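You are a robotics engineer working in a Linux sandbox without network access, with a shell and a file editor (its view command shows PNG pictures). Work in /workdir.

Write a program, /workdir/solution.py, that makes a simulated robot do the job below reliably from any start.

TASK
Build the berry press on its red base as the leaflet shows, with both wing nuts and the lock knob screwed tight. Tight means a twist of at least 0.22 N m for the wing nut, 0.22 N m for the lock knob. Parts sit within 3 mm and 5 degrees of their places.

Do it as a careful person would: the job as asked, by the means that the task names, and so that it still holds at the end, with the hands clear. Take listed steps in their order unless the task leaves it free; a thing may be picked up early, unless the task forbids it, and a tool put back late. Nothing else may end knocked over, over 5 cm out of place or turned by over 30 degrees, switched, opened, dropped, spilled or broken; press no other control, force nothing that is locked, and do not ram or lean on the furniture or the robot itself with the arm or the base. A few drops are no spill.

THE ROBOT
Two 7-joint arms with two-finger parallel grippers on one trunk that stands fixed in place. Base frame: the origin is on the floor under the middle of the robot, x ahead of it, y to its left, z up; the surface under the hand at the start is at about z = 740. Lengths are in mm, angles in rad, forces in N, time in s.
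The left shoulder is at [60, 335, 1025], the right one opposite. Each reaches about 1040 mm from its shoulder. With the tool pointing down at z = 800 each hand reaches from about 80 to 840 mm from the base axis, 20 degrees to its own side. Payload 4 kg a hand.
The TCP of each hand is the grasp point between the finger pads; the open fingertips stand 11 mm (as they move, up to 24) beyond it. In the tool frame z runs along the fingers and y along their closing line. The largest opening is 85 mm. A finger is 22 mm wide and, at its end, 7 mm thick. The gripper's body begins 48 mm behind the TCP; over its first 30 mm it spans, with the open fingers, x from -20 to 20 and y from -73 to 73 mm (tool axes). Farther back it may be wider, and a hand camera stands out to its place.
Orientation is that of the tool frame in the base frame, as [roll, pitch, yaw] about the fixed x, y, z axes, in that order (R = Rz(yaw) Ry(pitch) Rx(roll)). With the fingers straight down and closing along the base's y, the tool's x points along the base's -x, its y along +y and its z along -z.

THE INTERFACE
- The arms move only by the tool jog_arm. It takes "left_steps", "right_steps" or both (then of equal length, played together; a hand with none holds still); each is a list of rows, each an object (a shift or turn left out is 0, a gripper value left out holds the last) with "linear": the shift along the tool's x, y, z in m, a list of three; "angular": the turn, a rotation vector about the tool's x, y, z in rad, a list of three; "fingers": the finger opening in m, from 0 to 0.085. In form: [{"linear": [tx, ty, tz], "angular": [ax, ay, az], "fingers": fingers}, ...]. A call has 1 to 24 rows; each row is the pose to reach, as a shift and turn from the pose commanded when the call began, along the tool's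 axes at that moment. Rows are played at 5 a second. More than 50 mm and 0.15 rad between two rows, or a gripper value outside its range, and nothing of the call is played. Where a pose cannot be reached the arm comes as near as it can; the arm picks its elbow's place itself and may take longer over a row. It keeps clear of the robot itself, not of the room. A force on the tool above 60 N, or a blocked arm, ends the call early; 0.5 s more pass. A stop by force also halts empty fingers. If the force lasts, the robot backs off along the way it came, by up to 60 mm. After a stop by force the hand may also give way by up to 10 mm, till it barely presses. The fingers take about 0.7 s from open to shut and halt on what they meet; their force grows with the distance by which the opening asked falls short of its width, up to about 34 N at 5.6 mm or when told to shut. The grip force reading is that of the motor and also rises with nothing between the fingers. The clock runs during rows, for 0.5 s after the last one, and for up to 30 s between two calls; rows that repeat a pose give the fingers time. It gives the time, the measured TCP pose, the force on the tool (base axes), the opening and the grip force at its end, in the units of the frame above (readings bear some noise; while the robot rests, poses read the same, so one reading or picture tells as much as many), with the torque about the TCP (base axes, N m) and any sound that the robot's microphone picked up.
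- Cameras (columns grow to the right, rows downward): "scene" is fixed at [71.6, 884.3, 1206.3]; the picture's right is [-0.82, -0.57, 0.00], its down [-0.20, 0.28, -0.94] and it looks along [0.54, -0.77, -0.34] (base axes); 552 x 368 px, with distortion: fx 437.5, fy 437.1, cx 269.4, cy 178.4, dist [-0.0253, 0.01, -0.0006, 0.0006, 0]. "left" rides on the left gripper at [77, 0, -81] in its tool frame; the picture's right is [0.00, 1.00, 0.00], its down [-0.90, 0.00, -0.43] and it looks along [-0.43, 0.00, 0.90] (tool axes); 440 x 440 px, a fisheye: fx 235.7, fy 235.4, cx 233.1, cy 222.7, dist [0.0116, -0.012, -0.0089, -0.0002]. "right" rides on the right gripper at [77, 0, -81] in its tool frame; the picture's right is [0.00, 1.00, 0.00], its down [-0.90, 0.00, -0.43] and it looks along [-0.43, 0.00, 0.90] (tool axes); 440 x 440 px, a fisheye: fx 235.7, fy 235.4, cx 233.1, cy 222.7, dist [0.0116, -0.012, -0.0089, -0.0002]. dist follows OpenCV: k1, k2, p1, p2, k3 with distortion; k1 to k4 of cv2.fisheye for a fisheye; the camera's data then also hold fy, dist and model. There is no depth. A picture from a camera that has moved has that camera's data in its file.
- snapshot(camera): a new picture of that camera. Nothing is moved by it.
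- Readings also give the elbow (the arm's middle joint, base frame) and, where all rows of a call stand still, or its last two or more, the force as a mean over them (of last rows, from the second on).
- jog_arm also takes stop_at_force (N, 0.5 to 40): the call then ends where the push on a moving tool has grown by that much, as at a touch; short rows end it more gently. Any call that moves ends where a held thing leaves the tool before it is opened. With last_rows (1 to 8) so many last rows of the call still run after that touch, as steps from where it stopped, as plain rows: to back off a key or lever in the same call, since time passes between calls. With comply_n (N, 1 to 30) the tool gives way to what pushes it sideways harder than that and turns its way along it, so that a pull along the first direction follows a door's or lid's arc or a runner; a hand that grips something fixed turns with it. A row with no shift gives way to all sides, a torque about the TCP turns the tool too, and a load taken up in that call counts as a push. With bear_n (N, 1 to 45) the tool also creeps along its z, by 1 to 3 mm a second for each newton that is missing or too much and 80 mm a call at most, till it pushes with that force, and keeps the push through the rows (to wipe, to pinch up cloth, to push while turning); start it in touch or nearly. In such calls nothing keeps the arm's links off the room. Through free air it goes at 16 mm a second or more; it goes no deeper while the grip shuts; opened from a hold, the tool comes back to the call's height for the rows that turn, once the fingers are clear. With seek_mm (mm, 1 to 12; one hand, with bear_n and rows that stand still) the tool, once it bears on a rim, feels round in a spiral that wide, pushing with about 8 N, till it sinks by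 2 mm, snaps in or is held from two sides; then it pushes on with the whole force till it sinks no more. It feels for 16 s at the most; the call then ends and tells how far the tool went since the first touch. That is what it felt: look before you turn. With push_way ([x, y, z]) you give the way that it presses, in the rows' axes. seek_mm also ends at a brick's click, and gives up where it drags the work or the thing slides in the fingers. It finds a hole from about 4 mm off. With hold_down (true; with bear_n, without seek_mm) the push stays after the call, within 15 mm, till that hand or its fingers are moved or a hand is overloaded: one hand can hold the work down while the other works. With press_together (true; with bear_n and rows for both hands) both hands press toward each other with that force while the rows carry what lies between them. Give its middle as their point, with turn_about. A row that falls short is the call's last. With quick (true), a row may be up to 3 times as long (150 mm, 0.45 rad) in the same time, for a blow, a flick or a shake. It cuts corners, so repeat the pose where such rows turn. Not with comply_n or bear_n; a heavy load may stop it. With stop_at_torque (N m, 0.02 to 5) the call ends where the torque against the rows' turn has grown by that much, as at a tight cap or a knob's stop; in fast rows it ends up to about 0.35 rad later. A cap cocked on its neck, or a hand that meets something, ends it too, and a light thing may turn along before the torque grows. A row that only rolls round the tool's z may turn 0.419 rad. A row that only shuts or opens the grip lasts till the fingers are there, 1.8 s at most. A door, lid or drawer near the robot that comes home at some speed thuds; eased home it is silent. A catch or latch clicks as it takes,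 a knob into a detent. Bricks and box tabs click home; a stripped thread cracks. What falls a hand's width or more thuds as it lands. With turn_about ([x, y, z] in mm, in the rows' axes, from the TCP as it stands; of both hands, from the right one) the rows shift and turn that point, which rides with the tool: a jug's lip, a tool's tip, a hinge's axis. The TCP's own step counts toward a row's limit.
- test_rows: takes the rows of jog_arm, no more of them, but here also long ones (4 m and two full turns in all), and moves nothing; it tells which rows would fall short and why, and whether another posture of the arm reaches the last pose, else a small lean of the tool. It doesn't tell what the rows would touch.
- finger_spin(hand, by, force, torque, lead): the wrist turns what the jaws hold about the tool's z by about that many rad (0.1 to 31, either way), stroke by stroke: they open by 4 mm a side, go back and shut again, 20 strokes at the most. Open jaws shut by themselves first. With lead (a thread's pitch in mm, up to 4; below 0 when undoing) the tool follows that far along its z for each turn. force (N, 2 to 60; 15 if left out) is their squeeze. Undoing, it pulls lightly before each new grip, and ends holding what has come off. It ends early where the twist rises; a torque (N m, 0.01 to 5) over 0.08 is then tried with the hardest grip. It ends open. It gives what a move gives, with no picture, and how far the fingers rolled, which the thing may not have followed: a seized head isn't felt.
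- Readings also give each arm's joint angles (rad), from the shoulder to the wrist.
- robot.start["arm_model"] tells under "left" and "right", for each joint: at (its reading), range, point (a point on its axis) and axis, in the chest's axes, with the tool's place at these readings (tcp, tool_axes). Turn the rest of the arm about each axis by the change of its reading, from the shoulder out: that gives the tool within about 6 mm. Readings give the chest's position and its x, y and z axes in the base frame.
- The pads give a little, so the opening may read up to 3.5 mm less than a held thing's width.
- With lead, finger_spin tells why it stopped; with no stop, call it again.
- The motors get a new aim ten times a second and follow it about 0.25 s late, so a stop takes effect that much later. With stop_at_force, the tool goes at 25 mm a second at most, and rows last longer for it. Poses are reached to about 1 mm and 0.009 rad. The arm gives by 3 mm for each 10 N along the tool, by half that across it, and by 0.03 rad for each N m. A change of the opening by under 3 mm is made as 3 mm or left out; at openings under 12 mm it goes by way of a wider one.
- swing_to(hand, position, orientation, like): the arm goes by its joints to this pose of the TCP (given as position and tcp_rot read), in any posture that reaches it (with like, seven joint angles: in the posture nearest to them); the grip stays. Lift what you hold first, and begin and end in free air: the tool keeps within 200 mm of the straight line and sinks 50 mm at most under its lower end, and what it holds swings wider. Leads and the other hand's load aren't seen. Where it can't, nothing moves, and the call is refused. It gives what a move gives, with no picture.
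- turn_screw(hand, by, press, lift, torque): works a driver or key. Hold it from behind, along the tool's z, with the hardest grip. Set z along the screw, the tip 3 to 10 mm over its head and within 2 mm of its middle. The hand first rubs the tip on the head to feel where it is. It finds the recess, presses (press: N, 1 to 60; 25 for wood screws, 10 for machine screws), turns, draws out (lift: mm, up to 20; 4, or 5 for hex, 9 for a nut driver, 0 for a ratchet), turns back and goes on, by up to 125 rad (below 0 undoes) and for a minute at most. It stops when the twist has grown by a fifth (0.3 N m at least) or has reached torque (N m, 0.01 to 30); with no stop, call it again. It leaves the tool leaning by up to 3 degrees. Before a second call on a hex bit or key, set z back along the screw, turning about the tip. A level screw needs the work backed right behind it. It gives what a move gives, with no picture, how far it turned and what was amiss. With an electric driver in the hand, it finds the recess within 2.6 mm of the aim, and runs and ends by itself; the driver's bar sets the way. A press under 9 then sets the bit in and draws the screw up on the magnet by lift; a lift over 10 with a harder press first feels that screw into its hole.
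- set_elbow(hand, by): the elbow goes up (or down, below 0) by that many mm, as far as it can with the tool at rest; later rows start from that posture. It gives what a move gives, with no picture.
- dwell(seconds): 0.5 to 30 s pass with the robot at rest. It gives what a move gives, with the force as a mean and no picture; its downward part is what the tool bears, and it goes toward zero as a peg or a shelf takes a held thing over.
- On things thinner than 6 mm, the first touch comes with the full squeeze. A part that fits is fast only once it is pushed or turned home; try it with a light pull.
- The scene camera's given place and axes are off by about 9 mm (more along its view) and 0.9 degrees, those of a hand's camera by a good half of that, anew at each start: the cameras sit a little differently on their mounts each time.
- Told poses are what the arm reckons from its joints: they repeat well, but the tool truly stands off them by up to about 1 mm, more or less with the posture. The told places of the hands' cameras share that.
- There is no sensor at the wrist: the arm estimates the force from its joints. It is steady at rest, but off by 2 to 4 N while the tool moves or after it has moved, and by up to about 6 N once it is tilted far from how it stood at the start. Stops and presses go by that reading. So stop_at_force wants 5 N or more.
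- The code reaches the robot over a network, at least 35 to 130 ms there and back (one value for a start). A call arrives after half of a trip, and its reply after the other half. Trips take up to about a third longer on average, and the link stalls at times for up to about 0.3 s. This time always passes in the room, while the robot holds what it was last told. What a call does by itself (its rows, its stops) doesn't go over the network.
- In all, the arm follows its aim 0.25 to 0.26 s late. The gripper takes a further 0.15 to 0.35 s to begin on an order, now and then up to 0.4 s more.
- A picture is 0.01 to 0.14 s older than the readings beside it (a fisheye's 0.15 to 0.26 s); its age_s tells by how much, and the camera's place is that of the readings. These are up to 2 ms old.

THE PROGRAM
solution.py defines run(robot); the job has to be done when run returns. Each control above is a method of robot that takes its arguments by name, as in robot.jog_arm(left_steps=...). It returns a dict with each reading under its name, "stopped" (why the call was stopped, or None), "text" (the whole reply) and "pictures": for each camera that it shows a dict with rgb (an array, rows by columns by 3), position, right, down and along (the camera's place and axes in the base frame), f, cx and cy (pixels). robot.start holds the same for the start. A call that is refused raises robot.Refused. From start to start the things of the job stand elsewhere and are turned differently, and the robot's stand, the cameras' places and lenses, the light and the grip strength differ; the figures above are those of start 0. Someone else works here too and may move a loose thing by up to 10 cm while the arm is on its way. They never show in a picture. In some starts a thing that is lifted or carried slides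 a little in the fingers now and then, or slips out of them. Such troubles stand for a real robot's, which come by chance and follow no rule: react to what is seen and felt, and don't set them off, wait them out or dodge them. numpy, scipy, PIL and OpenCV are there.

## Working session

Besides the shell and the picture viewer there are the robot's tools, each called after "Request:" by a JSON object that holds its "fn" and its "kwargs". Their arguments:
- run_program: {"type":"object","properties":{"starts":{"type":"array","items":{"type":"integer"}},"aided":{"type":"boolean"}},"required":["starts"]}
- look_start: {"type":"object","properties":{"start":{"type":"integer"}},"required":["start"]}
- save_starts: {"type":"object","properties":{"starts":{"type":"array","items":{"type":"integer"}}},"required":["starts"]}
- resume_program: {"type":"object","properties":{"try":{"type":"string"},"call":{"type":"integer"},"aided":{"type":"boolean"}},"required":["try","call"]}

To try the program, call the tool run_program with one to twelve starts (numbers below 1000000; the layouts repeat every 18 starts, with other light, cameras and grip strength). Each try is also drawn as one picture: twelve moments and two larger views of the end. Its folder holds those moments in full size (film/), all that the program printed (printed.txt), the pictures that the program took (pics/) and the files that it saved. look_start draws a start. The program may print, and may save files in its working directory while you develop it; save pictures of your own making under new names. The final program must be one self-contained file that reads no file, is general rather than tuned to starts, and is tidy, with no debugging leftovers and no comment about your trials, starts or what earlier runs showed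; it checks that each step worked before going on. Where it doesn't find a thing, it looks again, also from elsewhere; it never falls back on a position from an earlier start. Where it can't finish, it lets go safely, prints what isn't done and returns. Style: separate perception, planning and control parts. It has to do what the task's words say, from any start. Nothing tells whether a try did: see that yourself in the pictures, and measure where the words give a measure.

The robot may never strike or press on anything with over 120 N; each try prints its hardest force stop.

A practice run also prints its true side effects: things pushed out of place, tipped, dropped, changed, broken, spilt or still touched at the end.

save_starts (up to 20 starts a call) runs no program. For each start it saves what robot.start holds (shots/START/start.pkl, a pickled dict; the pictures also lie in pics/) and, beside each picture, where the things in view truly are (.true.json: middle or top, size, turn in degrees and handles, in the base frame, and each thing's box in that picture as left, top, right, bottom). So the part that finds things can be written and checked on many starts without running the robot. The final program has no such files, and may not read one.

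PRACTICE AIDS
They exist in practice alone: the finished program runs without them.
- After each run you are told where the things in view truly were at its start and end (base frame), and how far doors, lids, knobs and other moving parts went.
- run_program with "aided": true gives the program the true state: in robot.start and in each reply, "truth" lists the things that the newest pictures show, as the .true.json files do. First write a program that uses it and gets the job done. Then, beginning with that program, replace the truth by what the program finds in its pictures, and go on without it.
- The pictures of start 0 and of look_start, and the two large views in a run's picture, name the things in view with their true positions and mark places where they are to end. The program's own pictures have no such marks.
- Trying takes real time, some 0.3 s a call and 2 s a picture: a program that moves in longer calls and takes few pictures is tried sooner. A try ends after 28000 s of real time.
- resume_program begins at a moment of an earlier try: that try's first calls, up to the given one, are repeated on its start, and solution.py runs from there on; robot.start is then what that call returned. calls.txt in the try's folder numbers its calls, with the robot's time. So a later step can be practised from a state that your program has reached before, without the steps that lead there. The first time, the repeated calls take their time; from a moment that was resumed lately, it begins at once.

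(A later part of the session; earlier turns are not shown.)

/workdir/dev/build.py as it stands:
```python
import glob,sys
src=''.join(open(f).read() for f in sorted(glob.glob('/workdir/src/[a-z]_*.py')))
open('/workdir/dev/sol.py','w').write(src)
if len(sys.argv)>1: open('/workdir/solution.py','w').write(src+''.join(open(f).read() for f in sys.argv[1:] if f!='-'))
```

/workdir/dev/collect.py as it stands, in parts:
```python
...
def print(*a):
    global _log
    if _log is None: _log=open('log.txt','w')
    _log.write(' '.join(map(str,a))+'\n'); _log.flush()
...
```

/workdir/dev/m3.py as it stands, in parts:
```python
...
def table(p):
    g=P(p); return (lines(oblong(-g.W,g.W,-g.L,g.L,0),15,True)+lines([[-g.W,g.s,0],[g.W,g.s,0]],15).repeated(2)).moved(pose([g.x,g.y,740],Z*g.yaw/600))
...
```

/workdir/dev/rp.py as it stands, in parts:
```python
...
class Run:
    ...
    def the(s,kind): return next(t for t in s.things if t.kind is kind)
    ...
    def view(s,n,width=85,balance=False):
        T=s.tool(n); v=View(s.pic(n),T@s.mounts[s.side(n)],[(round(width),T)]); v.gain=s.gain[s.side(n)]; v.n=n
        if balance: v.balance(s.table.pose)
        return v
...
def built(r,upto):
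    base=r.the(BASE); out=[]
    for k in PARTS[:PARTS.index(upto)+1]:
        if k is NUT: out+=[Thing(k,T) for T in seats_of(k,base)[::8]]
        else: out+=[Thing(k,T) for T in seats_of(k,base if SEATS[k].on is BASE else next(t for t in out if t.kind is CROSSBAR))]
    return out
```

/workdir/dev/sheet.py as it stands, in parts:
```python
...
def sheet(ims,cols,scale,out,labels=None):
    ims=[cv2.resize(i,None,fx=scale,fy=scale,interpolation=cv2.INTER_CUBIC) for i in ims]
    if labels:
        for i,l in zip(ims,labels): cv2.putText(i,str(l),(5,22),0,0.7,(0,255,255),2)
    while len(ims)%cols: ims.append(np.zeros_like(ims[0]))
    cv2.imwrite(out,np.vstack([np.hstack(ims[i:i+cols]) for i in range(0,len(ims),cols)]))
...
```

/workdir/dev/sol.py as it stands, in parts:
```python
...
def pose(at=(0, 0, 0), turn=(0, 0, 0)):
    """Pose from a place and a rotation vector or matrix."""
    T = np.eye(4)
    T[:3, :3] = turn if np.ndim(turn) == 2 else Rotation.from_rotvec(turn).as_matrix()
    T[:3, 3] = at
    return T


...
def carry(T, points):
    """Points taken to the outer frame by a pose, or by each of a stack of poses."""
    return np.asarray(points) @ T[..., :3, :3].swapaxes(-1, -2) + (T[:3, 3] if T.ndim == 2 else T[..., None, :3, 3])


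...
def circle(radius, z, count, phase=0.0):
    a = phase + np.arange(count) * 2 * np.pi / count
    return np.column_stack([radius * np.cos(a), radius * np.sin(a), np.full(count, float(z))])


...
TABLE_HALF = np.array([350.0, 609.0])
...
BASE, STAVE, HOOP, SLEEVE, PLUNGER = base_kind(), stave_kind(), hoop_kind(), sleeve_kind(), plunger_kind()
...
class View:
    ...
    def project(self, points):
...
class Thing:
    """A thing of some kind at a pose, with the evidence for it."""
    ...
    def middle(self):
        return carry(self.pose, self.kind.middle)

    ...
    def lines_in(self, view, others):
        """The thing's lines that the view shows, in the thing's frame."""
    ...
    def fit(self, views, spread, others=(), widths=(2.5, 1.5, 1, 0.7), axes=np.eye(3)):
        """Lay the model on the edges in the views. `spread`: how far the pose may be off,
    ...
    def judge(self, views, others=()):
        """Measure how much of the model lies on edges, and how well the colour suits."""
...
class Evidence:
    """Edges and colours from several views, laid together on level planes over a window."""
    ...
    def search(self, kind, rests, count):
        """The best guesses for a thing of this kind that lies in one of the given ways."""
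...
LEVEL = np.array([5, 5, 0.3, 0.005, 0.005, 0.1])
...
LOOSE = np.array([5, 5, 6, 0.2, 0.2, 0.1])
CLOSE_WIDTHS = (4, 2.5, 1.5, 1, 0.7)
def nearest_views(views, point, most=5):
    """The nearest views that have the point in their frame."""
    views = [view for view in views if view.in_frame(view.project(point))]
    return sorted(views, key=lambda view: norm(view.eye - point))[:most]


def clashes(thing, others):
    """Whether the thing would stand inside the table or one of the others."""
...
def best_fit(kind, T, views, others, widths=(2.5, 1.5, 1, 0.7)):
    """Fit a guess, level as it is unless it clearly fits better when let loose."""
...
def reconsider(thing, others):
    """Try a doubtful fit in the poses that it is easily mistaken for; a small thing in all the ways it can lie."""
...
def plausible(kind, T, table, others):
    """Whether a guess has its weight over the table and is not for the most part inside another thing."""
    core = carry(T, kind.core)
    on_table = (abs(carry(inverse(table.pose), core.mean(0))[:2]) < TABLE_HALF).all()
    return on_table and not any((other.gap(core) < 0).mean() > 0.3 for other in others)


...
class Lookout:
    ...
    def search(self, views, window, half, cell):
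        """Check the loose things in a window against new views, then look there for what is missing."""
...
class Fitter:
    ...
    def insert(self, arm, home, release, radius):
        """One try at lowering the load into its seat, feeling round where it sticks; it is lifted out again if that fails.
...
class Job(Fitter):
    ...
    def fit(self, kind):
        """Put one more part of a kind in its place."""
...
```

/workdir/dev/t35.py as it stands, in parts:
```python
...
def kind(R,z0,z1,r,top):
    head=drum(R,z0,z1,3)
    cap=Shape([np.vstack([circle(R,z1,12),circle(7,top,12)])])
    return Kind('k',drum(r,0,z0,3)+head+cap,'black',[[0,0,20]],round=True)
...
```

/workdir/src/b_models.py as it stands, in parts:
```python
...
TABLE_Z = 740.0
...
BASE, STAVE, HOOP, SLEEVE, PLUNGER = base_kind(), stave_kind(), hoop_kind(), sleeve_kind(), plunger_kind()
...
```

```bash
cd /workdir && grep -n "class Kind" -A75 src/b_models.py && grep -n "class Lookout" -A190 src/e_control.py && cat dev/lk.py
```

```text
17:class Kind:
18-    """A sort of thing: its shape, its colour at the `core` points (or on a `cap` that shows while it stands),
19-    how it can lie on the table (`rests`) or on other things (`leans`), and the poses of itself that
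20-    look the same (`twins`; `round` about z) or much alike (`mistakes`)."""
21-
22-    def __init__(self, name, shape, tint, core, rests=((0, 0, 0),), leans=(), twins=(), mistakes=(), round=False, cap=None):
23-        self.name, self.shape, self.tint, self.mistakes, self.round, self.cap = name, shape, tint, mistakes, round, cap
24-        self.core = np.reshape(core, (-1, 3)).astype(float)
25-        self.corners = np.vstack(shape.solids)
26-        self.low, self.high = self.corners.min(0), self.corners.max(0)
27-        self.middle = (self.low + self.high) / 2
28-        self.radius = norm(self.corners - self.middle).max()
29-        self.skin = np.vstack([self.corners, shape.marks[:, :3], shape.outline(np.array([1e4, 0, 0]))[0]])
30-        self.twins = [np.eye(4)] + list(twins)
31-        self.rests = [self.laid(pose(turn=turn)) for turn in rests]
32-        self.leans = [shifted(self.laid(pose(turn=turn) @ self.rests[0]), Z * up) for turn, up in leans]
33-
34-    def laid(self, T):
35-        """The pose T with the thing's middle over the origin and its lowest point at z = 0."""
36-        middle = carry(T, self.middle)
37-        return shifted(T, [-middle[0], -middle[1], -carry(T, self.corners)[:, 2].min()])
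38-
39-    def tinted(self, T):
40-        """The points at which the thing shows its colour in the pose T."""
41-        if self.tint is None or self.cap is not None and T[2, 2] < 0.5:
42-            return np.zeros((0, 3))
43-        return carry(T, self.core if self.cap is None else self.cap)
44-
45-
46-def lattice(xs, ys, zs):
47-    return np.stack(np.meshgrid(xs, ys, zs), -1).reshape(-1, 3)
48-
49-
50-def along_x(shape, z):
51-    return shape.moved(pose([0, 0, z], Y * np.pi / 2))
52-
53-
54-def base_kind():
55-    tan = np.tan(np.pi / 8)
56-    side = [[[r, s * r * tan, z] for r, s in ((47.4, -1), (47.4, 1), (67.2, 1), (67.2, -1))] for z in (FLOOR, SLOT_TOP)]
57-    slot = (Shape([np.vstack(side)]) + lines(side[1][:2]) + lines(side[1][2:])
58-            + lines(oblong(50.7, 63.2, -18.3, 18.3, SLOT_TOP), 5, True))
59-    tray = drum(87, 33, FLOOR, sides=24).plain() + tube(82.7, 87, FLOOR, 52) + ring(82.7, 52, 8) + ring(87, 52, 8)
60-    post = drum(8, 50, POST_SHOULDER, 8) + drum(3.6, POST_SHOULDER, POST_TOP, 3)
61-    post = post.moved(pose([POST_X, 0, 0])) + box(84, 122, -14, 14, 30, 50).plain()
62-    leg = Shape([np.vstack([circle(10.5, 0, 8) + 97 * X, oblong(57, 79, -10, 10, 33)])]).moved(pose(turn=Z * np.pi / 4))
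63-    lip = np.array([[-16, -84, 38], [-9, -109, 37], [9, -109, 37], [16, -84, 38]], float)
64-    spout = Shape([np.vstack([lip, lip - 6 * Z])]) + lines(lip)
65-    core = np.vstack([circle(65, 60, 8), lattice([-118, -94, 94, 118], [-9, 9], [45]), lattice([-5, 5], [-104, -96], [35])])
66-    shape = slot.repeated(8) + tray + post.repeated(2) + leg.repeated(4) + spout
67-    return Kind('base', shape, 'red', core)
68-
69-
70-def stave_kind():
71-    body = [oblong(-6, 6, -18, 18, z) for z in (-53.5, 53.5)]
72-    ends = [oblong(-4, 4, -16, 16, z) for z in (-57.5, 57.5)]
73-    shape = Shape([np.vstack(body + ends)]) + lines(ends[0], 5, True) + lines(ends[1], 5, True)
74-    shape = sum((lines(pair) for pair in zip(*body)), shape + lines(body[0], 7, True) + lines(body[1], 7, True))
75-    over = pose(turn=X * np.pi)
76-    leans = [(Y * 0.13, 0), (Y * 0.27, 0), (Y * 0.43, 0), (X * 0.4, 0), (X * 0.9, 0),
77-             (Y * 0, 12), (Y * 0.15, 12), (Y * 0, 23), (Y * 0, 32)]
78-    return Kind('stave', shape, 'oak', lattice([0], [-11, 11], np.linspace(-48, 48, 6)),
79-                rests=[Y * np.pi / 2, X * np.pi / 2, (0, 0, 0)], leans=leans, twins=[HALF_TURN, over, over @ HALF_TURN],
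80-                mistakes=[pose(turn=Z * roll) for roll in (-0.5, 0.5)] + [pose(Z * by) for by in (-14, 14)])
81-
82-
83-def hoop_kind():
84-    shape = (tube(54.5, 71.5, 19, 23, 24) + tube(69, 72.3, 0, 19, 24)
85-             + ring(54.5, 23) + ring(71.5, 23) + ring(72.3, 0, 10))
86-    return Kind('hoop', shape, 'steel', circle(63, 22, 12), leans=[(Y * 0.12, 0), (Y * 0.3, 0), (Y * 0, 32)], round=True)
87-
88-
89-def sleeve_kind():
90-    wall = drum(46.5, 0, 125)
91-    shape = tube(43, 46.5, 0, 125, 24) + Shape(marks=wall.marks, rounds=wall.rounds) + ring(43, 125) + ring(43, 0)
92-    return Kind('sleeve', shape, None, np.vstack([circle(44.7, z, 6) for z in (5, 120)]), rests=[(0, 0, 0), Y * np.pi / 2],
165:class Lookout:
166-    """Takes the hands' cameras where they are needed and keeps the room's things up to date."""
167-
168-    STATIONS = [(-190, 450), (60, 450), (60, 225), (-190, 225), (-190, 0), (60, 0),
169-                (60, -225), (-190, -225), (-190, -430), (60, -430)]
170-
171-    def __init__(self, crew):
172-        self.crew, self.room, self.arms = crew, crew.room, crew.arms
173-        self.fixed, self.doubted, self.rounds = [], [], 0
174-
175-    @property
176-    def missing(self):
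177-        present = [thing.kind for thing in self.room.things] + [arm.load.kind for arm in self.arms if arm.load]
178-        return {kind: count - present.count(kind) for kind, count in STOCK.items() if count > present.count(kind)}
179-
180-    def visit(self, way):
181-        """Go to a vantage and take a picture there; nothing if that fails."""
182-        if way is None:
183-            return []
184-        try:
185-            self.crew.travel(way.arm, way.tool, way.posture, fingers=85)
186-        except Mishap:
187-            return []
188-        return [(way.arm, way.arm.picture(), way.arm.pose)]
189-
190-    def tour(self, stations):
191-        """Pictures from over the stations; each arm takes those that are nearer to it."""
192-        eyes = carry(self.room.table.pose, stations)
193-        nearest = np.argmin([norm(eyes - arm.chain.shoulder) for arm in self.arms], axis=0)
194-        shots = []
195-        for k, arm in enumerate(self.arms):
196-            for eye in eyes[nearest == k]:
197-                shots += self.visit(self.room.overhead([arm], eye))
198-        return shots
199-
200-    def views_of(self, shots):
201-        views = [arm.view_of(picture, tool, 85) for arm, picture, tool in shots]
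202-        for view in views:
203-            view.balance(self.room.table.pose)
204-        return views
205-
206-    def first_survey(self):
207-        """Find the cameras' places on the hands, the table, and all that is on it."""
208-        room = self.room
209-        room.floor = TABLE_Z + 235
210-        shots = self.tour([(*station, 365) for station in self.STATIONS])
211-        for arm in self.arms[::-1]:
212-            middle = np.clip(carry(inverse(room.table.pose), arm.chain.shoulder + 450 * X)[:2], [-200, -300], [-100, 300])
213-            for shift in lattice([-50, 50], [0, -110, 110], [380]):
214-                if sum(shot[0] is arm for shot in shots) < 7:
215-                    shots += self.visit(room.overhead([arm], carry(room.table.pose, np.r_[middle, 0] + shift)))
216-            pictures = [picture for owner, picture, _ in shots if owner is arm]
217-            if not pictures:
218-                raise Mishap(f'the {arm.side} hand cannot get over the table')
219-            arm.mount = calibrate_mount(pictures)
220-        room.floor = TABLE_Z
221-        room.table.pose = guess_table([picture for _, picture, _ in shots]).pose
222-        room.table.fit(self.views_of(shots), [20, 20, 0.01, 1e-4, 1e-4, 0.05], widths=(8, 6, 4, 3, 2, 1))
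223-        views = self.views_of(shots)
224-        for arm in self.arms:
225-            arm.gain = np.median([view.gain for view, shot in zip(views, shots) if shot[0] is arm], axis=0)
226-        room.things = [find_leaflet(views, room.table)]
227-        self.search_table(views)
228-        self.search_hiders(set(self.missing) - {REST})
229-        for bar in [thing for thing in room.things if thing.kind is CROSSBAR and REST in self.missing]:
230-            room.things += find_rest(bar, views, room.table, room.things)
231-
232-    def search_table(self, views):
233-        self.search(views, self.room.table.pose @ pose([-70, 0, 0]), TABLE_HALF + [-45, 25], 3.0)
234-
235-    def search(self, views, window, half, cell):
236-        """Check the loose things in a window against new views, then look there for what is missing."""
237-        room = self.room
238-        for thing in room.without(*self.fixed):
239-            if thing.kind in PARTS and (abs(carry(inverse(window), thing.middle)[:2]) < half).all():
240-                fresh = best_fit(thing.kind, thing.pose, views, room.without(thing))
241-                room.things = room.without(thing) + [fresh] * int(fresh.score > least_score(fresh))
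242-        phantoms = [thing for thing in self.doubted if sum(norm(thing.middle - other.middle) < 12 for other in self.doubted) > 2]
243-        room.things += find_things(views, window, half, cell, self.missing, room.table, room.things + phantoms)
244-        for thing in room.without(*self.fixed):
245-            settle(thing, room.without(thing))
246-        room.unseen = [thing for thing in room.unseen if thing.kind in self.missing]
247-
248-    def around(self, target, distance, count, skip=()):
249-        """Views of a spot from several sides."""
250-        shots, eyes = [], []
251-        for _ in range(count):
252-            way = self.room.viewpoint(self.arms, target, distance, eyes, skip)
253-            eyes += [way.eye] if way else []
254-            shots += self.visit(way)
255-        return self.views_of(shots)
256-
257-    def search_near(self, spot):
258-        spot = np.r_[spot[:2], TABLE_Z]
259-        views = self.around(spot, 320, 3)
260-        if views:
261-            self.search(views, pose(spot), np.array([150, 150]), 2.0)
262-
263-    def search_for(self, thing):
264-        """Look for a lost thing round where it was last. Up on the press it may well be there still."""
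265-        if thing.middle[2] > TABLE_Z + 90 and all(norm(arm.pose[:3, 3] - thing.middle) > 80 for arm in self.arms):
266-            self.room.unseen.append(thing)
267-        self.search_near(thing.middle)
268-
269-    def search_everywhere(self, kind):
270-        """Look for a missing thing: all over the table, then closely round the things that may hide it."""
271-        self.rounds += 1
272-        self.doubted = self.doubted if self.rounds % 2 else []
273-        shift = 45 * heading(2.4 * self.rounds) + 380 * Z
274-        self.search_table(self.views_of(self.tour([shift + [x, y, 0] for x, y in self.STATIONS])))
275-        self.search_hiders({kind})
276-
277-    def search_hiders(self, kinds):
278-        for kind in (BASE, RACK, HOOP, CROSSBAR, SLEEVE, PLUNGER):
279-            for hider in [thing for thing in self.room.without(*self.fixed) if thing.kind is kind and kinds & set(self.missing)]:
280-                self.search_near(hider.middle)
from data import *
import sol
from sol import *
KINDS={k.name:k for k in [*STOCK,LEAFLET,TABLE]}
def looks(run):
    d=glob.glob(f'/workdir/runs/{run}')[0]; out=[]
    with open(d+'/looks.pkl','rb') as f:
        while True:
            try: L=pickle.load(f)
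            except EOFError: break
            v=View.__new__(View); v.__dict__.update(L['view']); v.rgb=cv2.imdecode(v.rgb,1); v.margin=0.; L['view']=v
            L['things']=[Thing(KINDS[t[0]],t[1]) for t in L['things']]; out.append(L)
    return out
def true_of(L,kind,near):
    c=[t for t in L['truth'] if NAMES.get(t['name'].split()[-1])==kind.name]
    return min(c,key=lambda t:norm(t['centre']-near)) if c else None
def sheet(ims,cols,name):
    while len(ims)%cols: ims.append(0*ims[0])
    cv2.imwrite('/workdir/view/'+name+'.png',np.vstack([np.hstack(ims[i:i+cols]) for i in range(0,len(ims),cols)]))
def label(im,s): cv2.putText(im,str(s),(4,16),0,.5,(0,255,255),1,cv2.LINE_AA); return im
def state(run,call=10**9):
    d=glob.glob(f'/workdir/runs/{run}')[0]
    n=max(k for k in (int(f.split('_')[-1][:-4]) for f in glob.glob(d+'/state_*.pkl')) if k<=call)
    st=pickle.load(open(f'{d}/state_{n}.pkl','rb')); st['T']=[]
    for nme,T,su,co,sh in st['things']:
        t=Thing(KINDS[nme],T); t.support,t.colour,t.shown=su,co,sh; st['T'].append(t)
    st['tab']=Thing(TABLE,st['table']); return st
def pics(run,a,b,st,width=85):
    """views of the pictures between two calls"""
    d=glob.glob(f'/workdir/runs/{run}')[0]; out=[]
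    rows=[l.split() for l in open(d+'/calls.log') if ' snapshot ' in l]
    files=sorted((int(f.split('/')[-1].split('_')[0]),f) for f in glob.glob(d+'/pics/*.json') if 'true' not in f)
    for r,(n,f) in zip(rows,[x for x in files if x[0]]):
        n=int(r[0])
        if a<=n<=b:
            p=json.load(open(f)); p['rgb']=cv2.imread(f[:-4]+'png')[...,::-1].copy(); side='left' in f.split('/')[-1]
            tool=told_pose(p)@inverse(CAMERA); v=View(p,tool@st['arms'][1-side][0],[(width,tool)]); v.gain=st['arms'][1-side][1]; v.balance(st['table']); v.n=n; out.append(v)
    return out
```

```bash
cd /workdir && grep -n "def plunger_kind" -A14 src/b_models.py && sed -n 205,225p src/d_planning.py && grep -n "def draw" -A14 dev/*.py | head -50; cat > dev/t96.py <<'E'
import sys; sys.path.insert(0,'/workdir/dev')
from rp import *
r=Run('036_start4096')
print([(t.kind.name,t.middle.round()) for t in r.things])
V=[r.view(n,85,True) for n in (539,542,545)]
print('rests',[T.round(2) for T in PLUNGER.rests])
fits=[]
for yaw in np.arange(0,6.28,0.15):
  for dx in (-8,0,8):
    for dy in (-8,0,8):
      T=pose([361+dx,-769+dy,TABLE_Z],Z*yaw)@PLUNGER.rests[-1]
      fits.append(Thing(PLUNGER,T).fit(V,LEVEL,(),CLOSE_WIDTHS))
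fits.sort(key=lambda t:-t.score)
for t in fits[:4]: print(t.score,t.support,t.shown,t.middle.round(1),t.pose[:3,2].round(3))
b=fits[0]
l=Thing(PLUNGER,b.pose).fit(V,LOOSE,(),CLOSE_WIDTHS); print('loose',l.score,l.middle.round(1),l.pose[:3,2].round(3), carry(l.pose,PLUNGER.corners)[:,2].min())
ims=[]
for t in (b,l):
  for v in V:
    k=4; c=v.project(t.middle).astype(int)
    im=cv2.resize(v.rgb[...,::-1].copy(),None,fx=k,fy=k,interpolation=cv2.INTER_CUBIC)
    pts=t.lines_in(v,())[0]
    for p in v.project(carry(t.pose,pts)): cv2.circle(im,tuple(((p+.5)*k).astype(int)),1,(255,0,0),-1)
    im=cv2.copyMakeBorder(im,400,400,400,400,0)
    x,y=c*k+400; ims.append(cv2.resize(im[y-350:y+350,x-350:x+350],(520,520)))
sheet(ims,3,'t96')
pickle.dump(l.pose,open('/tmp/p96.pkl','wb'))
E
python3 dev/build.py && cd dev && time python3 t96.py
```

```text
96:def plunger_kind():
97-    stem = drum(15.3, 15, 125)
98-    shape = drum(41.7, 0, 15, sides=24) + Shape(stem.solids, rounds=stem.rounds) + drum(16, 125, 128, 3)
99-    core = np.vstack([circle(25, 8, 6), lattice([0], [0], [35, 65, 95, 120])])
100-    return Kind('plunger', shape, 'steel', core, rests=[(0, 0, 0), Y * 1.8], leans=[(Y * 1.57, 0), (Y * 1.3, 0)],
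101-                mistakes=[pose(Z * by) for by in (-36, -24, -12, 12, 24, 36)], round=True, cap=circle(7, 128, 4))
102-
103-
104-def crossbar_kind():
105-    holes = ring(4.3, 31, 2).moved(pose([POST_X, 0, 0])).repeated(2)
106-    spindle = (drum(7, 0, 16) + drum(13, 31, 41, 3) + drum(7, 41, 66) + drum(11, 66, 70, 3)
107-               + box(-5, 5, -5, 5, 70, 85) + drum(3, 85, 99, 3))
108-    core = lattice([-90, -65, -40, 40, 65, 90, -117, 117], [-7, 7], [25])
109-    return Kind('crossbar', box(-121, 121, -15, 15, 16, 31, 7) + holes + spindle, 'red', core,
110-                rests=[(0, 0, 0), X * np.pi / 2], twins=[HALF_TURN],
            rows += pinches(kind, spots, Y, -Z, 36, [tilt], [0], (7, 14))
        foot = lattice([-6, 6], [-18, 18], [-50, -65, -80])
        rows = [(G, width, opening, cost + 1.5 * (1 - in_sight(carry(inverse(G), foot), width).mean())
                 + 2 * ramp(norm((G @ CAMERA)[:2, 3]), 70, 20)) for G, width, opening, cost in rows]
    elif kind is HOOP:
        rows = upright(pinches(kind, [X * 62.8 + Z * 21], X, -Z, 19, few, (6, 8), (12,), 12), 1)
    elif kind is SLEEVE:
        rows = upright(pinches(kind, [X * 44.2 + Z * 121], X, -Z, 4.6, few + [-50, 50, -65, 65], (5, 8), (12,), 30), 1)
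    elif kind is PLUNGER:
        rows = upright(pinches(kind, [Z * 116], X, -Z, 31, many, (6, 12), (8, 16), 90), 1)
    elif kind is CROSSBAR:
        rows = upright(pinches(kind, [Z * 78], X, -Z, 10, many[:5], (4, 6.5), (16,), 110)
                       + pinches(kind, [Z * 78], Y, -Z, 10, many[:5], (4, 6.5), (16,), 110, cost=0.6)
                       + pinches(kind, [Z * 83.5], X, -Z, 10, (90,), (5.5,), (20,), 110, cost=0.8)
                       + pinches(kind, [Z * 84.7], X, -Z, 10, (75,), (7,), (20,), 110, cost=0.8), 1)
        # A bar that lies on its side is taken by its square with the pads' corners, so that it can swing down past the collar.
        rows = [(G, *more, turned(G, -X * 1.45 * (G[2, 2] > -0.5), carry(G, pivot(kind, G, 10)))) for G, *more in rows]
    elif kind is NUT:
        rows = upright(pinches(kind, [Z * 20.5], X, -Z, 43.6, (0, 12, 24, 156, 168, 180), (7, 10), (10,), 4), 1)
        rows += pinches(kind, [Z * 6.5], Y, -Z, 18.4, (0, 20, 35, 145, 160, 180), (3,), (12,), 40, cost=5)
        for lean in (0, 8, -8, 16, -16, 25, -25, 35):
dev/meas.py:38:def draw(S,views,out='/workdir/view/a.png',size=640,cols=3,margin=1.15,dots=True):
dev/meas.py-39-    ims=[]
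dev/meas.py-40-    for v in views:
dev/meas.py-41-        P,T=S.outline(v.o); uv=v.proj(P); inn=(uv.min(1)>0)&(uv.max(1)<440)
dev/meas.py-42-        ok=inn&(~S.hides(P,v.o) if S.solids else True); lo,hi=uv[inn].min(0),uv[inn].max(0); c=(lo+hi)/2; k=size/((hi-lo).max()*margin+8)
dev/meas.py-43-        M=np.array([[k,0,size/2-k*c[0]],[0,k,size/2-k*c[1]]]); im=cv2.warpAffine(v.rgb[...,::-1],M,(size,size),flags=cv2.INTER_CUBIC)
dev/meas.py-44-        if dots:
dev/meas.py-45-            for p in uv[ok]*k+M[:,2]: cv2.circle(im,tuple(int(a*16) for a in p),20,(0,255,0),-1,cv2.LINE_AA,4)
dev/meas.py-46-        ims.append(im)
dev/meas.py-47-    sheet(ims,min(cols,len(ims)),1,out)
dev/meas.py-48-def views0():
dev/meas.py-49-    st=pickle.load(open('/workdir/runs/003_start0/store.pkl','rb')); return [mkview(s,G['D']['4_start0'+s['side']]) for s in st]
dev/meas.py-50-def survey0():
dev/meas.py-51-    st=pickle.load(open('/workdir/runs/004_start0/store.pkl','rb')); return [mkview(s,G['D']['4_start0'+s['side']]) for s in st]
dev/meas.py-52-def tri(obs):
--
dev/sol.py:1276:    def drawn_back(self, by):
dev/sol.py-1277-        return Grasps(backed(self.poses, by), self.widths, self.openings, self.costs + 0.6 * by, backed(self.hung, by))
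dev/sol.py-1278-
dev/sol.py-1279-    def only(self, rows):
dev/sol.py-1280-        return Grasps(self.poses[rows], self.widths[rows], self.openings[rows], self.costs[rows], self.hung[rows])
dev/sol.py-1281-
dev/sol.py-1282-    def lifted(self):
dev/sol.py-1283-        return Grasps(self.hung, self.widths, self.openings, self.costs)
dev/sol.py-1284-
dev/sol.py-1285-
dev/sol.py-1286-def bearing(kind, G, width):
dev/sol.py-1287-    """For each pad, those of its points (tool frame, 1.5 mm apart) that bear on a thing in the grasp G."""
dev/sol.py-1288-    pad = lattice(np.arange(-9.75, 10, 1.5), [width / 2 - 0.9], fingertip(width) - np.arange(1.25, 30, 1.5))
dev/sol.py-1289-    return [points[kind.shape.gap(carry(G, points), 0, 1) < 0] for points in (pad, pad * [1, -1, 1])]
dev/sol.py-1290-
--
dev/solution_v10.py:1249:    def drawn_back(self, by):
dev/solution_v10.py-1250-        return Grasps(backed(self.poses, by), self.widths, self.openings, self.costs + 0.6 * by, backed(self.hung, by))
dev/solution_v10.py-1251-
dev/solution_v10.py-1252-    def only(self, rows):
dev/solution_v10.py-1253-        return Grasps(self.poses[rows], self.widths[rows], self.openings[rows], self.costs[rows], self.hung[rows])
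dev/solution_v10.py-1254-
dev/solution_v10.py-1255-    def lifted(self):
dev/solution_v10.py-1256-        return Grasps(self.hung, self.widths, self.openings, self.costs)
dev/solution_v10.py-1257-
dev/solution_v10.py-1258-
dev/solution_v10.py-1259-def bearing(kind, G, width):
dev/solution_v10.py-1260-    """For each pad, those of its points (tool frame, 1.5 mm apart) that bear on a thing in the grasp G."""
dev/solution_v10.py-1261-    pad = lattice(np.arange(-9.75, 10, 1.5), [width / 2 - 0.9], fingertip(width) - np.arange(1.25, 30, 1.5))
dev/solution_v10.py-1262-    return [points[kind.shape.gap(carry(G, points), 0, 1) < 0] for points in (pad, pad * [1, -1, 1])]
dev/solution_v10.py-1263-
--
dev/solution_v11.py:1247:    def drawn_back(self, by):
dev/solution_v11.py-1248-        return Grasps(backed(self.poses, by), self.widths, self.openings, self.costs + 0.6 * by, backed(self.hung, by))
[('leaflet', array([ 779., -674.,  864.])), ('hoop', array([ 576., -253.,  752.])), ('lock knob', array([ 737., -188.,  754.])), ('rack', array([ 738., -399.,  756.])), ('stave', array([ 905., -383.,  746.])), ('stave', array([ 879., -240.,  798.])), ('stave', array([678., -91., 746.])), ('base', array([ 428., -514.,  849.])), ('stave', array([ 603., -348.,  746.])), ('stave', array([ 464., -332.,  746.])), ('crossbar', array([ 124., -778.,  755.])), ('stave', array([ 798., -505.,  746.])), ('stave', array([ 645., -563.,  746.])), ('wing nut', array([ 464., -810.,  749.])), ('wing nut', array([ 192., -893.,  749.])), ('handle', array([ 560., -672.,  749.])), ('stave', array([ 772., -271.,  753.])), ('rest', array([ 155., -662.,  753.])), ('plunger', array([ 382., -902.,  804.])), ('sleeve', array([ 364., -716.,  803.]))]
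rests [array([[1., 0., 0., 0.],
       [0., 1., 0., 0.],
       [0., 0., 1., 0.],
       [0., 0., 0., 1.]]), array([[ -0.23,   0.  ,   0.97, -62.33],
       [  0.  ,   1.  ,   0.  ,   0.  ],
       [ -0.97,   0.  ,  -0.23,  44.66],
       [  0.  ,   0.  ,   0.  ,   1.  ]])]
0.3654446841206666 0.3654446841206666 0.9893162393162394 [ 360.7 -769.2  770.6] [-0.17  0.96 -0.22]
0.36470885976713363 0.36470885976713363 0.9893162393162394 [ 360.7 -769.2  770.7] [-0.17  0.96 -0.22]
0.3643779445395971 0.3643779445395971 0.9893162393162394 [ 360.7 -769.2  770.7] [-0.17  0.96 -0.22]
0.3640201937429207 0.3640201937429207 0.9893162393162394 [ 360.7 -769.2  770.7] [-0.17  0.96 -0.22]
loose 0.3652177487319004 [ 360.7 -769.2  770.7] [-0.17  0.96 -0.21] 740.5144451611782
real	0m47.384s
user	0m51.748s
sys	0m0.285s
```

View /workdir/view/t96.png

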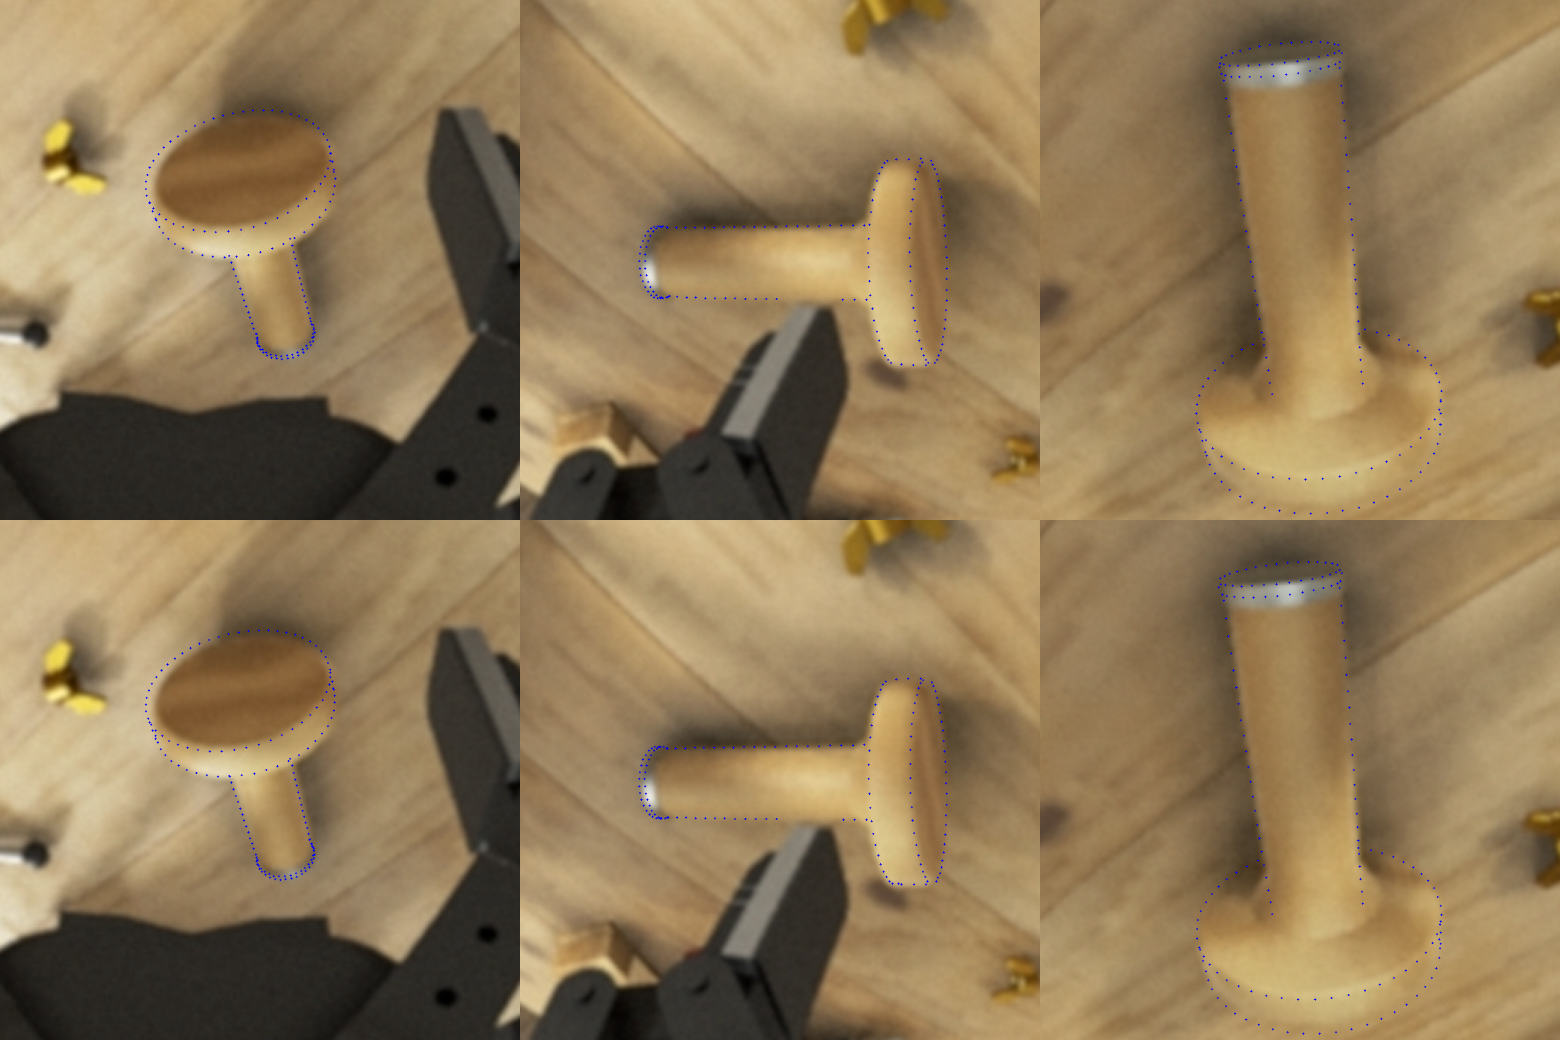

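```bash
cd /workdir && nproc && cat > dev/t97.py <<'E'
import sys; sys.path.insert(0,'/workdir/dev')
from rp import *
from multiprocessing import Pool
def cands(V,window,half,cell,table,known):
    ev=Evidence(V,window,half,cell,table,known); out=[]
    g=[T for T in ev.search(PLUNGER,PLUNGER.rests+PLUNGER.leans,4) if plausible(PLUNGER,T,table,known)]
    tried=sorted([best_fit(PLUNGER,T,V,known) for T in g[:13]],key=lambda t:-t.score)
    tried=[reconsider(t,known) if k<3 else t for k,t in enumerate(tried)]
    return [(round(float(t.score),2),round(float(t.shown),2),len(t.views),t.middle.round().astype(int).tolist(),round(float(t.pose[2,2]),2),clashes(t,known)) for t in tried if t.shown>.1 and plausible(PLUNGER,t.pose,table,known)][:4]
def job(a):
    name,ns,spot=a
    r=Run(name)
    if ns is None:
        V=[r.view(n,85,True) for n in r.ns]; p=r.the(PLUNGER)
        return name,'true',round(float(Thing(PLUNGER,p.pose).judge(nearest_views(V,p.middle),[t for t in r.things if t is not p]).score),2),round(float(p.pose[2,2]),2),cands(V,r.table.pose@pose([-70,0,0]),TABLE_HALF+[-45,25],3.0,r.table,r.things)
    known=[t for t in r.things if t.kind not in (PLUNGER,STAVE,HOOP,SLEEVE)]+built(r,SLEEVE)
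    V=[r.view(n,85,True) for n in ns]
    if spot is None: return name,ns,cands(V,r.table.pose@pose([-70,0,0]),TABLE_HALF+[-45,25],3.0,r.table,known)
    return name,ns,cands(V,pose([*spot,TABLE_Z]),np.array([150,150]),2.0,r.table,known)
A=[('036_start4096',[539,542,545],[382,-880]),('036_start4096',[548,551,554,558,561,564,567,570,573,576],None),('036_start4096',[612,615,618,621,624,627,630,633,636,640],None),
   ('036_start4096',[579,582,587],[428,-514]),('036_start4096',[590,593,596],[738,-399]),('036_start4096',[599,602,609],[124,-778])]
A+=[(f'036_start{s}',None,None) for s in range(4085,4097)]
with Pool(os.cpu_count()) as P:
    for o in P.imap(job,A): print(*o,flush=True)
E
cd dev && export OMP_NUM_THREADS=1 OPENBLAS_NUM_THREADS=1 && time timeout 240 python3 t97.py
```

```text
2
036_start4096 [539, 542, 545] [(0.36, 0.99, 3, [361, -769, 771], -0.22, False), (0.37, 0.99, 3, [361, -769, 771], -0.22, False), (0.37, 0.99, 3, [361, -769, 771], -0.22, False), (0.18, 0.49, 3, [288, -743, 798], 0.27, False)]
036_start4096 [548, 551, 554, 558, 561, 564, 567, 570, 573, 576] [(0.39, 0.74, 5, [359, -768, 769], -0.23, False), (0.21, 0.54, 5, [799, -530, 782], 0.01, True), (0.17, 0.23, 5, [137, -728, 782], 0.0, True), (0.17, 0.24, 5, [130, -723, 797], 0.27, True)]
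036_start4096 [612, 615, 618, 621, 624, 627, 630, 633, 636, 640] [(0.42, 0.76, 5, [359, -767, 769], -0.22, False), (0.23, 0.25, 5, [482, -560, 770], -0.23, True), (0.19, 0.65, 5, [565, -680, 798], 0.28, False), (0.19, 0.68, 5, [558, -686, 797], 0.27, False)]
036_start4096 [579, 582, 587] [(0.31, 0.18, 3, [464, -474, 773], -0.29, True), (0.3, 0.31, 3, [390, -487, 788], 0.02, True), (0.29, 0.39, 3, [365, -440, 771], -0.23, True), (0.25, 0.13, 3, [452, -485, 782], 0.0, True)]
036_start4096 [590, 593, 596] [(0.16, 0.9, 3, [684, -470, 781], 0.01, False), (0.16, 0.57, 3, [806, -509, 781], 0.0, True), (0.15, 0.61, 3, [790, -510, 770], -0.22, True), (0.15, 0.64, 3, [821, -478, 771], -0.23, True)]
036_start4096 [599, 602, 609] [(0.18, 0.79, 3, [148, -687, 771], -0.22, True), (0.16, 0.94, 3, [260, -763, 798], 0.27, False), (0.16, 0.73, 3, [85, -687, 797], 0.28, True), (0.13, 0.89, 3, [198, -764, 797], 0.27, True)]
036_start4085 true 0.64 1.0 [(0.37, 0.61, 5, [876, -118, 770], -0.18, True), (0.31, 0.52, 5, [904, -124, 797], 0.26, True), (0.27, 0.52, 5, [904, -93, 797], 0.28, True), (0.25, 0.55, 5, [902, -102, 813], 0.23, True)]
036_start4086 true 0.57 1.0 [(0.38, 0.46, 5, [918, 117, 788], 0.21, True), (0.24, 0.55, 5, [910, -18, 797], 0.26, True), (0.22, 0.61, 5, [915, 192, 770], -0.23, True), (0.19, 0.57, 5, [899, 189, 770], -0.23, True)]
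036_start4087 true 0.69 1.0 [(0.32, 0.51, 5, [928, -200, 801], 0.36, True), (0.31, 0.64, 5, [821, -181, 787], -0.23, False), (0.19, 0.5, 5, [908, -180, 770], -0.23, True), (0.18, 0.51, 5, [917, -177, 782], 0.0, True)]
036_start4088 true 0.61 1.0 [(0.44, 0.44, 5, [886, 28, 798], 0.2, True), (0.4, 0.44, 5, [887, 56, 793], 0.2, True), (0.35, 0.43, 5, [857, -3, 770], -0.23, True), (0.27, 0.47, 5, [880, 25, 795], 0.03, True)]
036_start4089 true 0.61 1.0 [(0.29, 0.62, 5, [855, -143, 770], -0.23, True), (0.28, 0.61, 5, [864, -339, 799], 0.15, False), (0.27, 0.48, 5, [901, -245, 782], 0.07, True), (0.27, 0.94, 5, [779, -141, 792], 0.06, False)]
036_start4090 true 0.69 1.0 [(0.25, 0.45, 5, [883, -207, 797], 0.28, True), (0.23, 0.4, 5, [883, -178, 797], 0.26, True), (0.2, 0.72, 5, [770, -55, 782], -0.0, True), (0.2, 0.39, 5, [884, -176, 797], 0.26, True)]
036_start4091 true 0.62 1.0 [(0.34, 0.55, 5, [882, -90, 799], 0.12, True), (0.34, 0.56, 5, [881, -101, 805], 0.11, True), (0.28, 0.61, 5, [848, 107, 769], -0.22, True), (0.25, 0.52, 5, [884, -115, 797], 0.26, True)]
036_start4092 true 0.62 1.0 [(0.45, 0.54, 5, [907, -117, 795], 0.18, True), (0.39, 0.51, 5, [906, -163, 808], 0.18, True), (0.31, 0.52, 5, [910, -118, 797], 0.26, True), (0.21, 0.5, 5, [743, -26, 770], -0.22, True)]
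036_start4093 true 0.57 1.0 [(0.31, 0.54, 5, [902, 15, 797], 0.26, True), (0.3, 0.54, 5, [901, 39, 797], 0.26, True), (0.3, 0.52, 5, [903, -44, 797], 0.25, True), (0.18, 0.9, 5, [516, -333, 770], -0.23, True)]
036_start4094 true 0.64 1.0 [(0.33, 0.5, 5, [961, -20, 793], 0.21, True), (0.25, 0.93, 5, [842, -27, 805], 0.38, False), (0.25, 0.52, 5, [961, 75, 798], 0.27, True), (0.25, 0.54, 5, [951, -31, 791], -0.02, True)]
036_start4095 true 0.65 1.0 [(0.21, 0.73, 5, [562, 456, 781], -0.01, True), (0.2, 0.74, 5, [561, 451, 781], -0.01, True), (0.19, 0.56, 5, [868, 217, 771], -0.23, True), (0.17, 0.63, 5, [856, -77, 781], 0.01, True)]
036_start4096 true 0.53 1.0 [(0.35, 0.56, 5, [681, -716, 805], 0.16, True), (0.27, 0.28, 5, [684, -841, 780], -0.21, True), (0.23, 0.3, 5, [363, -442, 770], -0.23, False), (0.21, 0.57, 5, [505, -570, 770], -0.22, True)]
real	3m14.992s
user	5m32.990s
sys	0m1.478s
```

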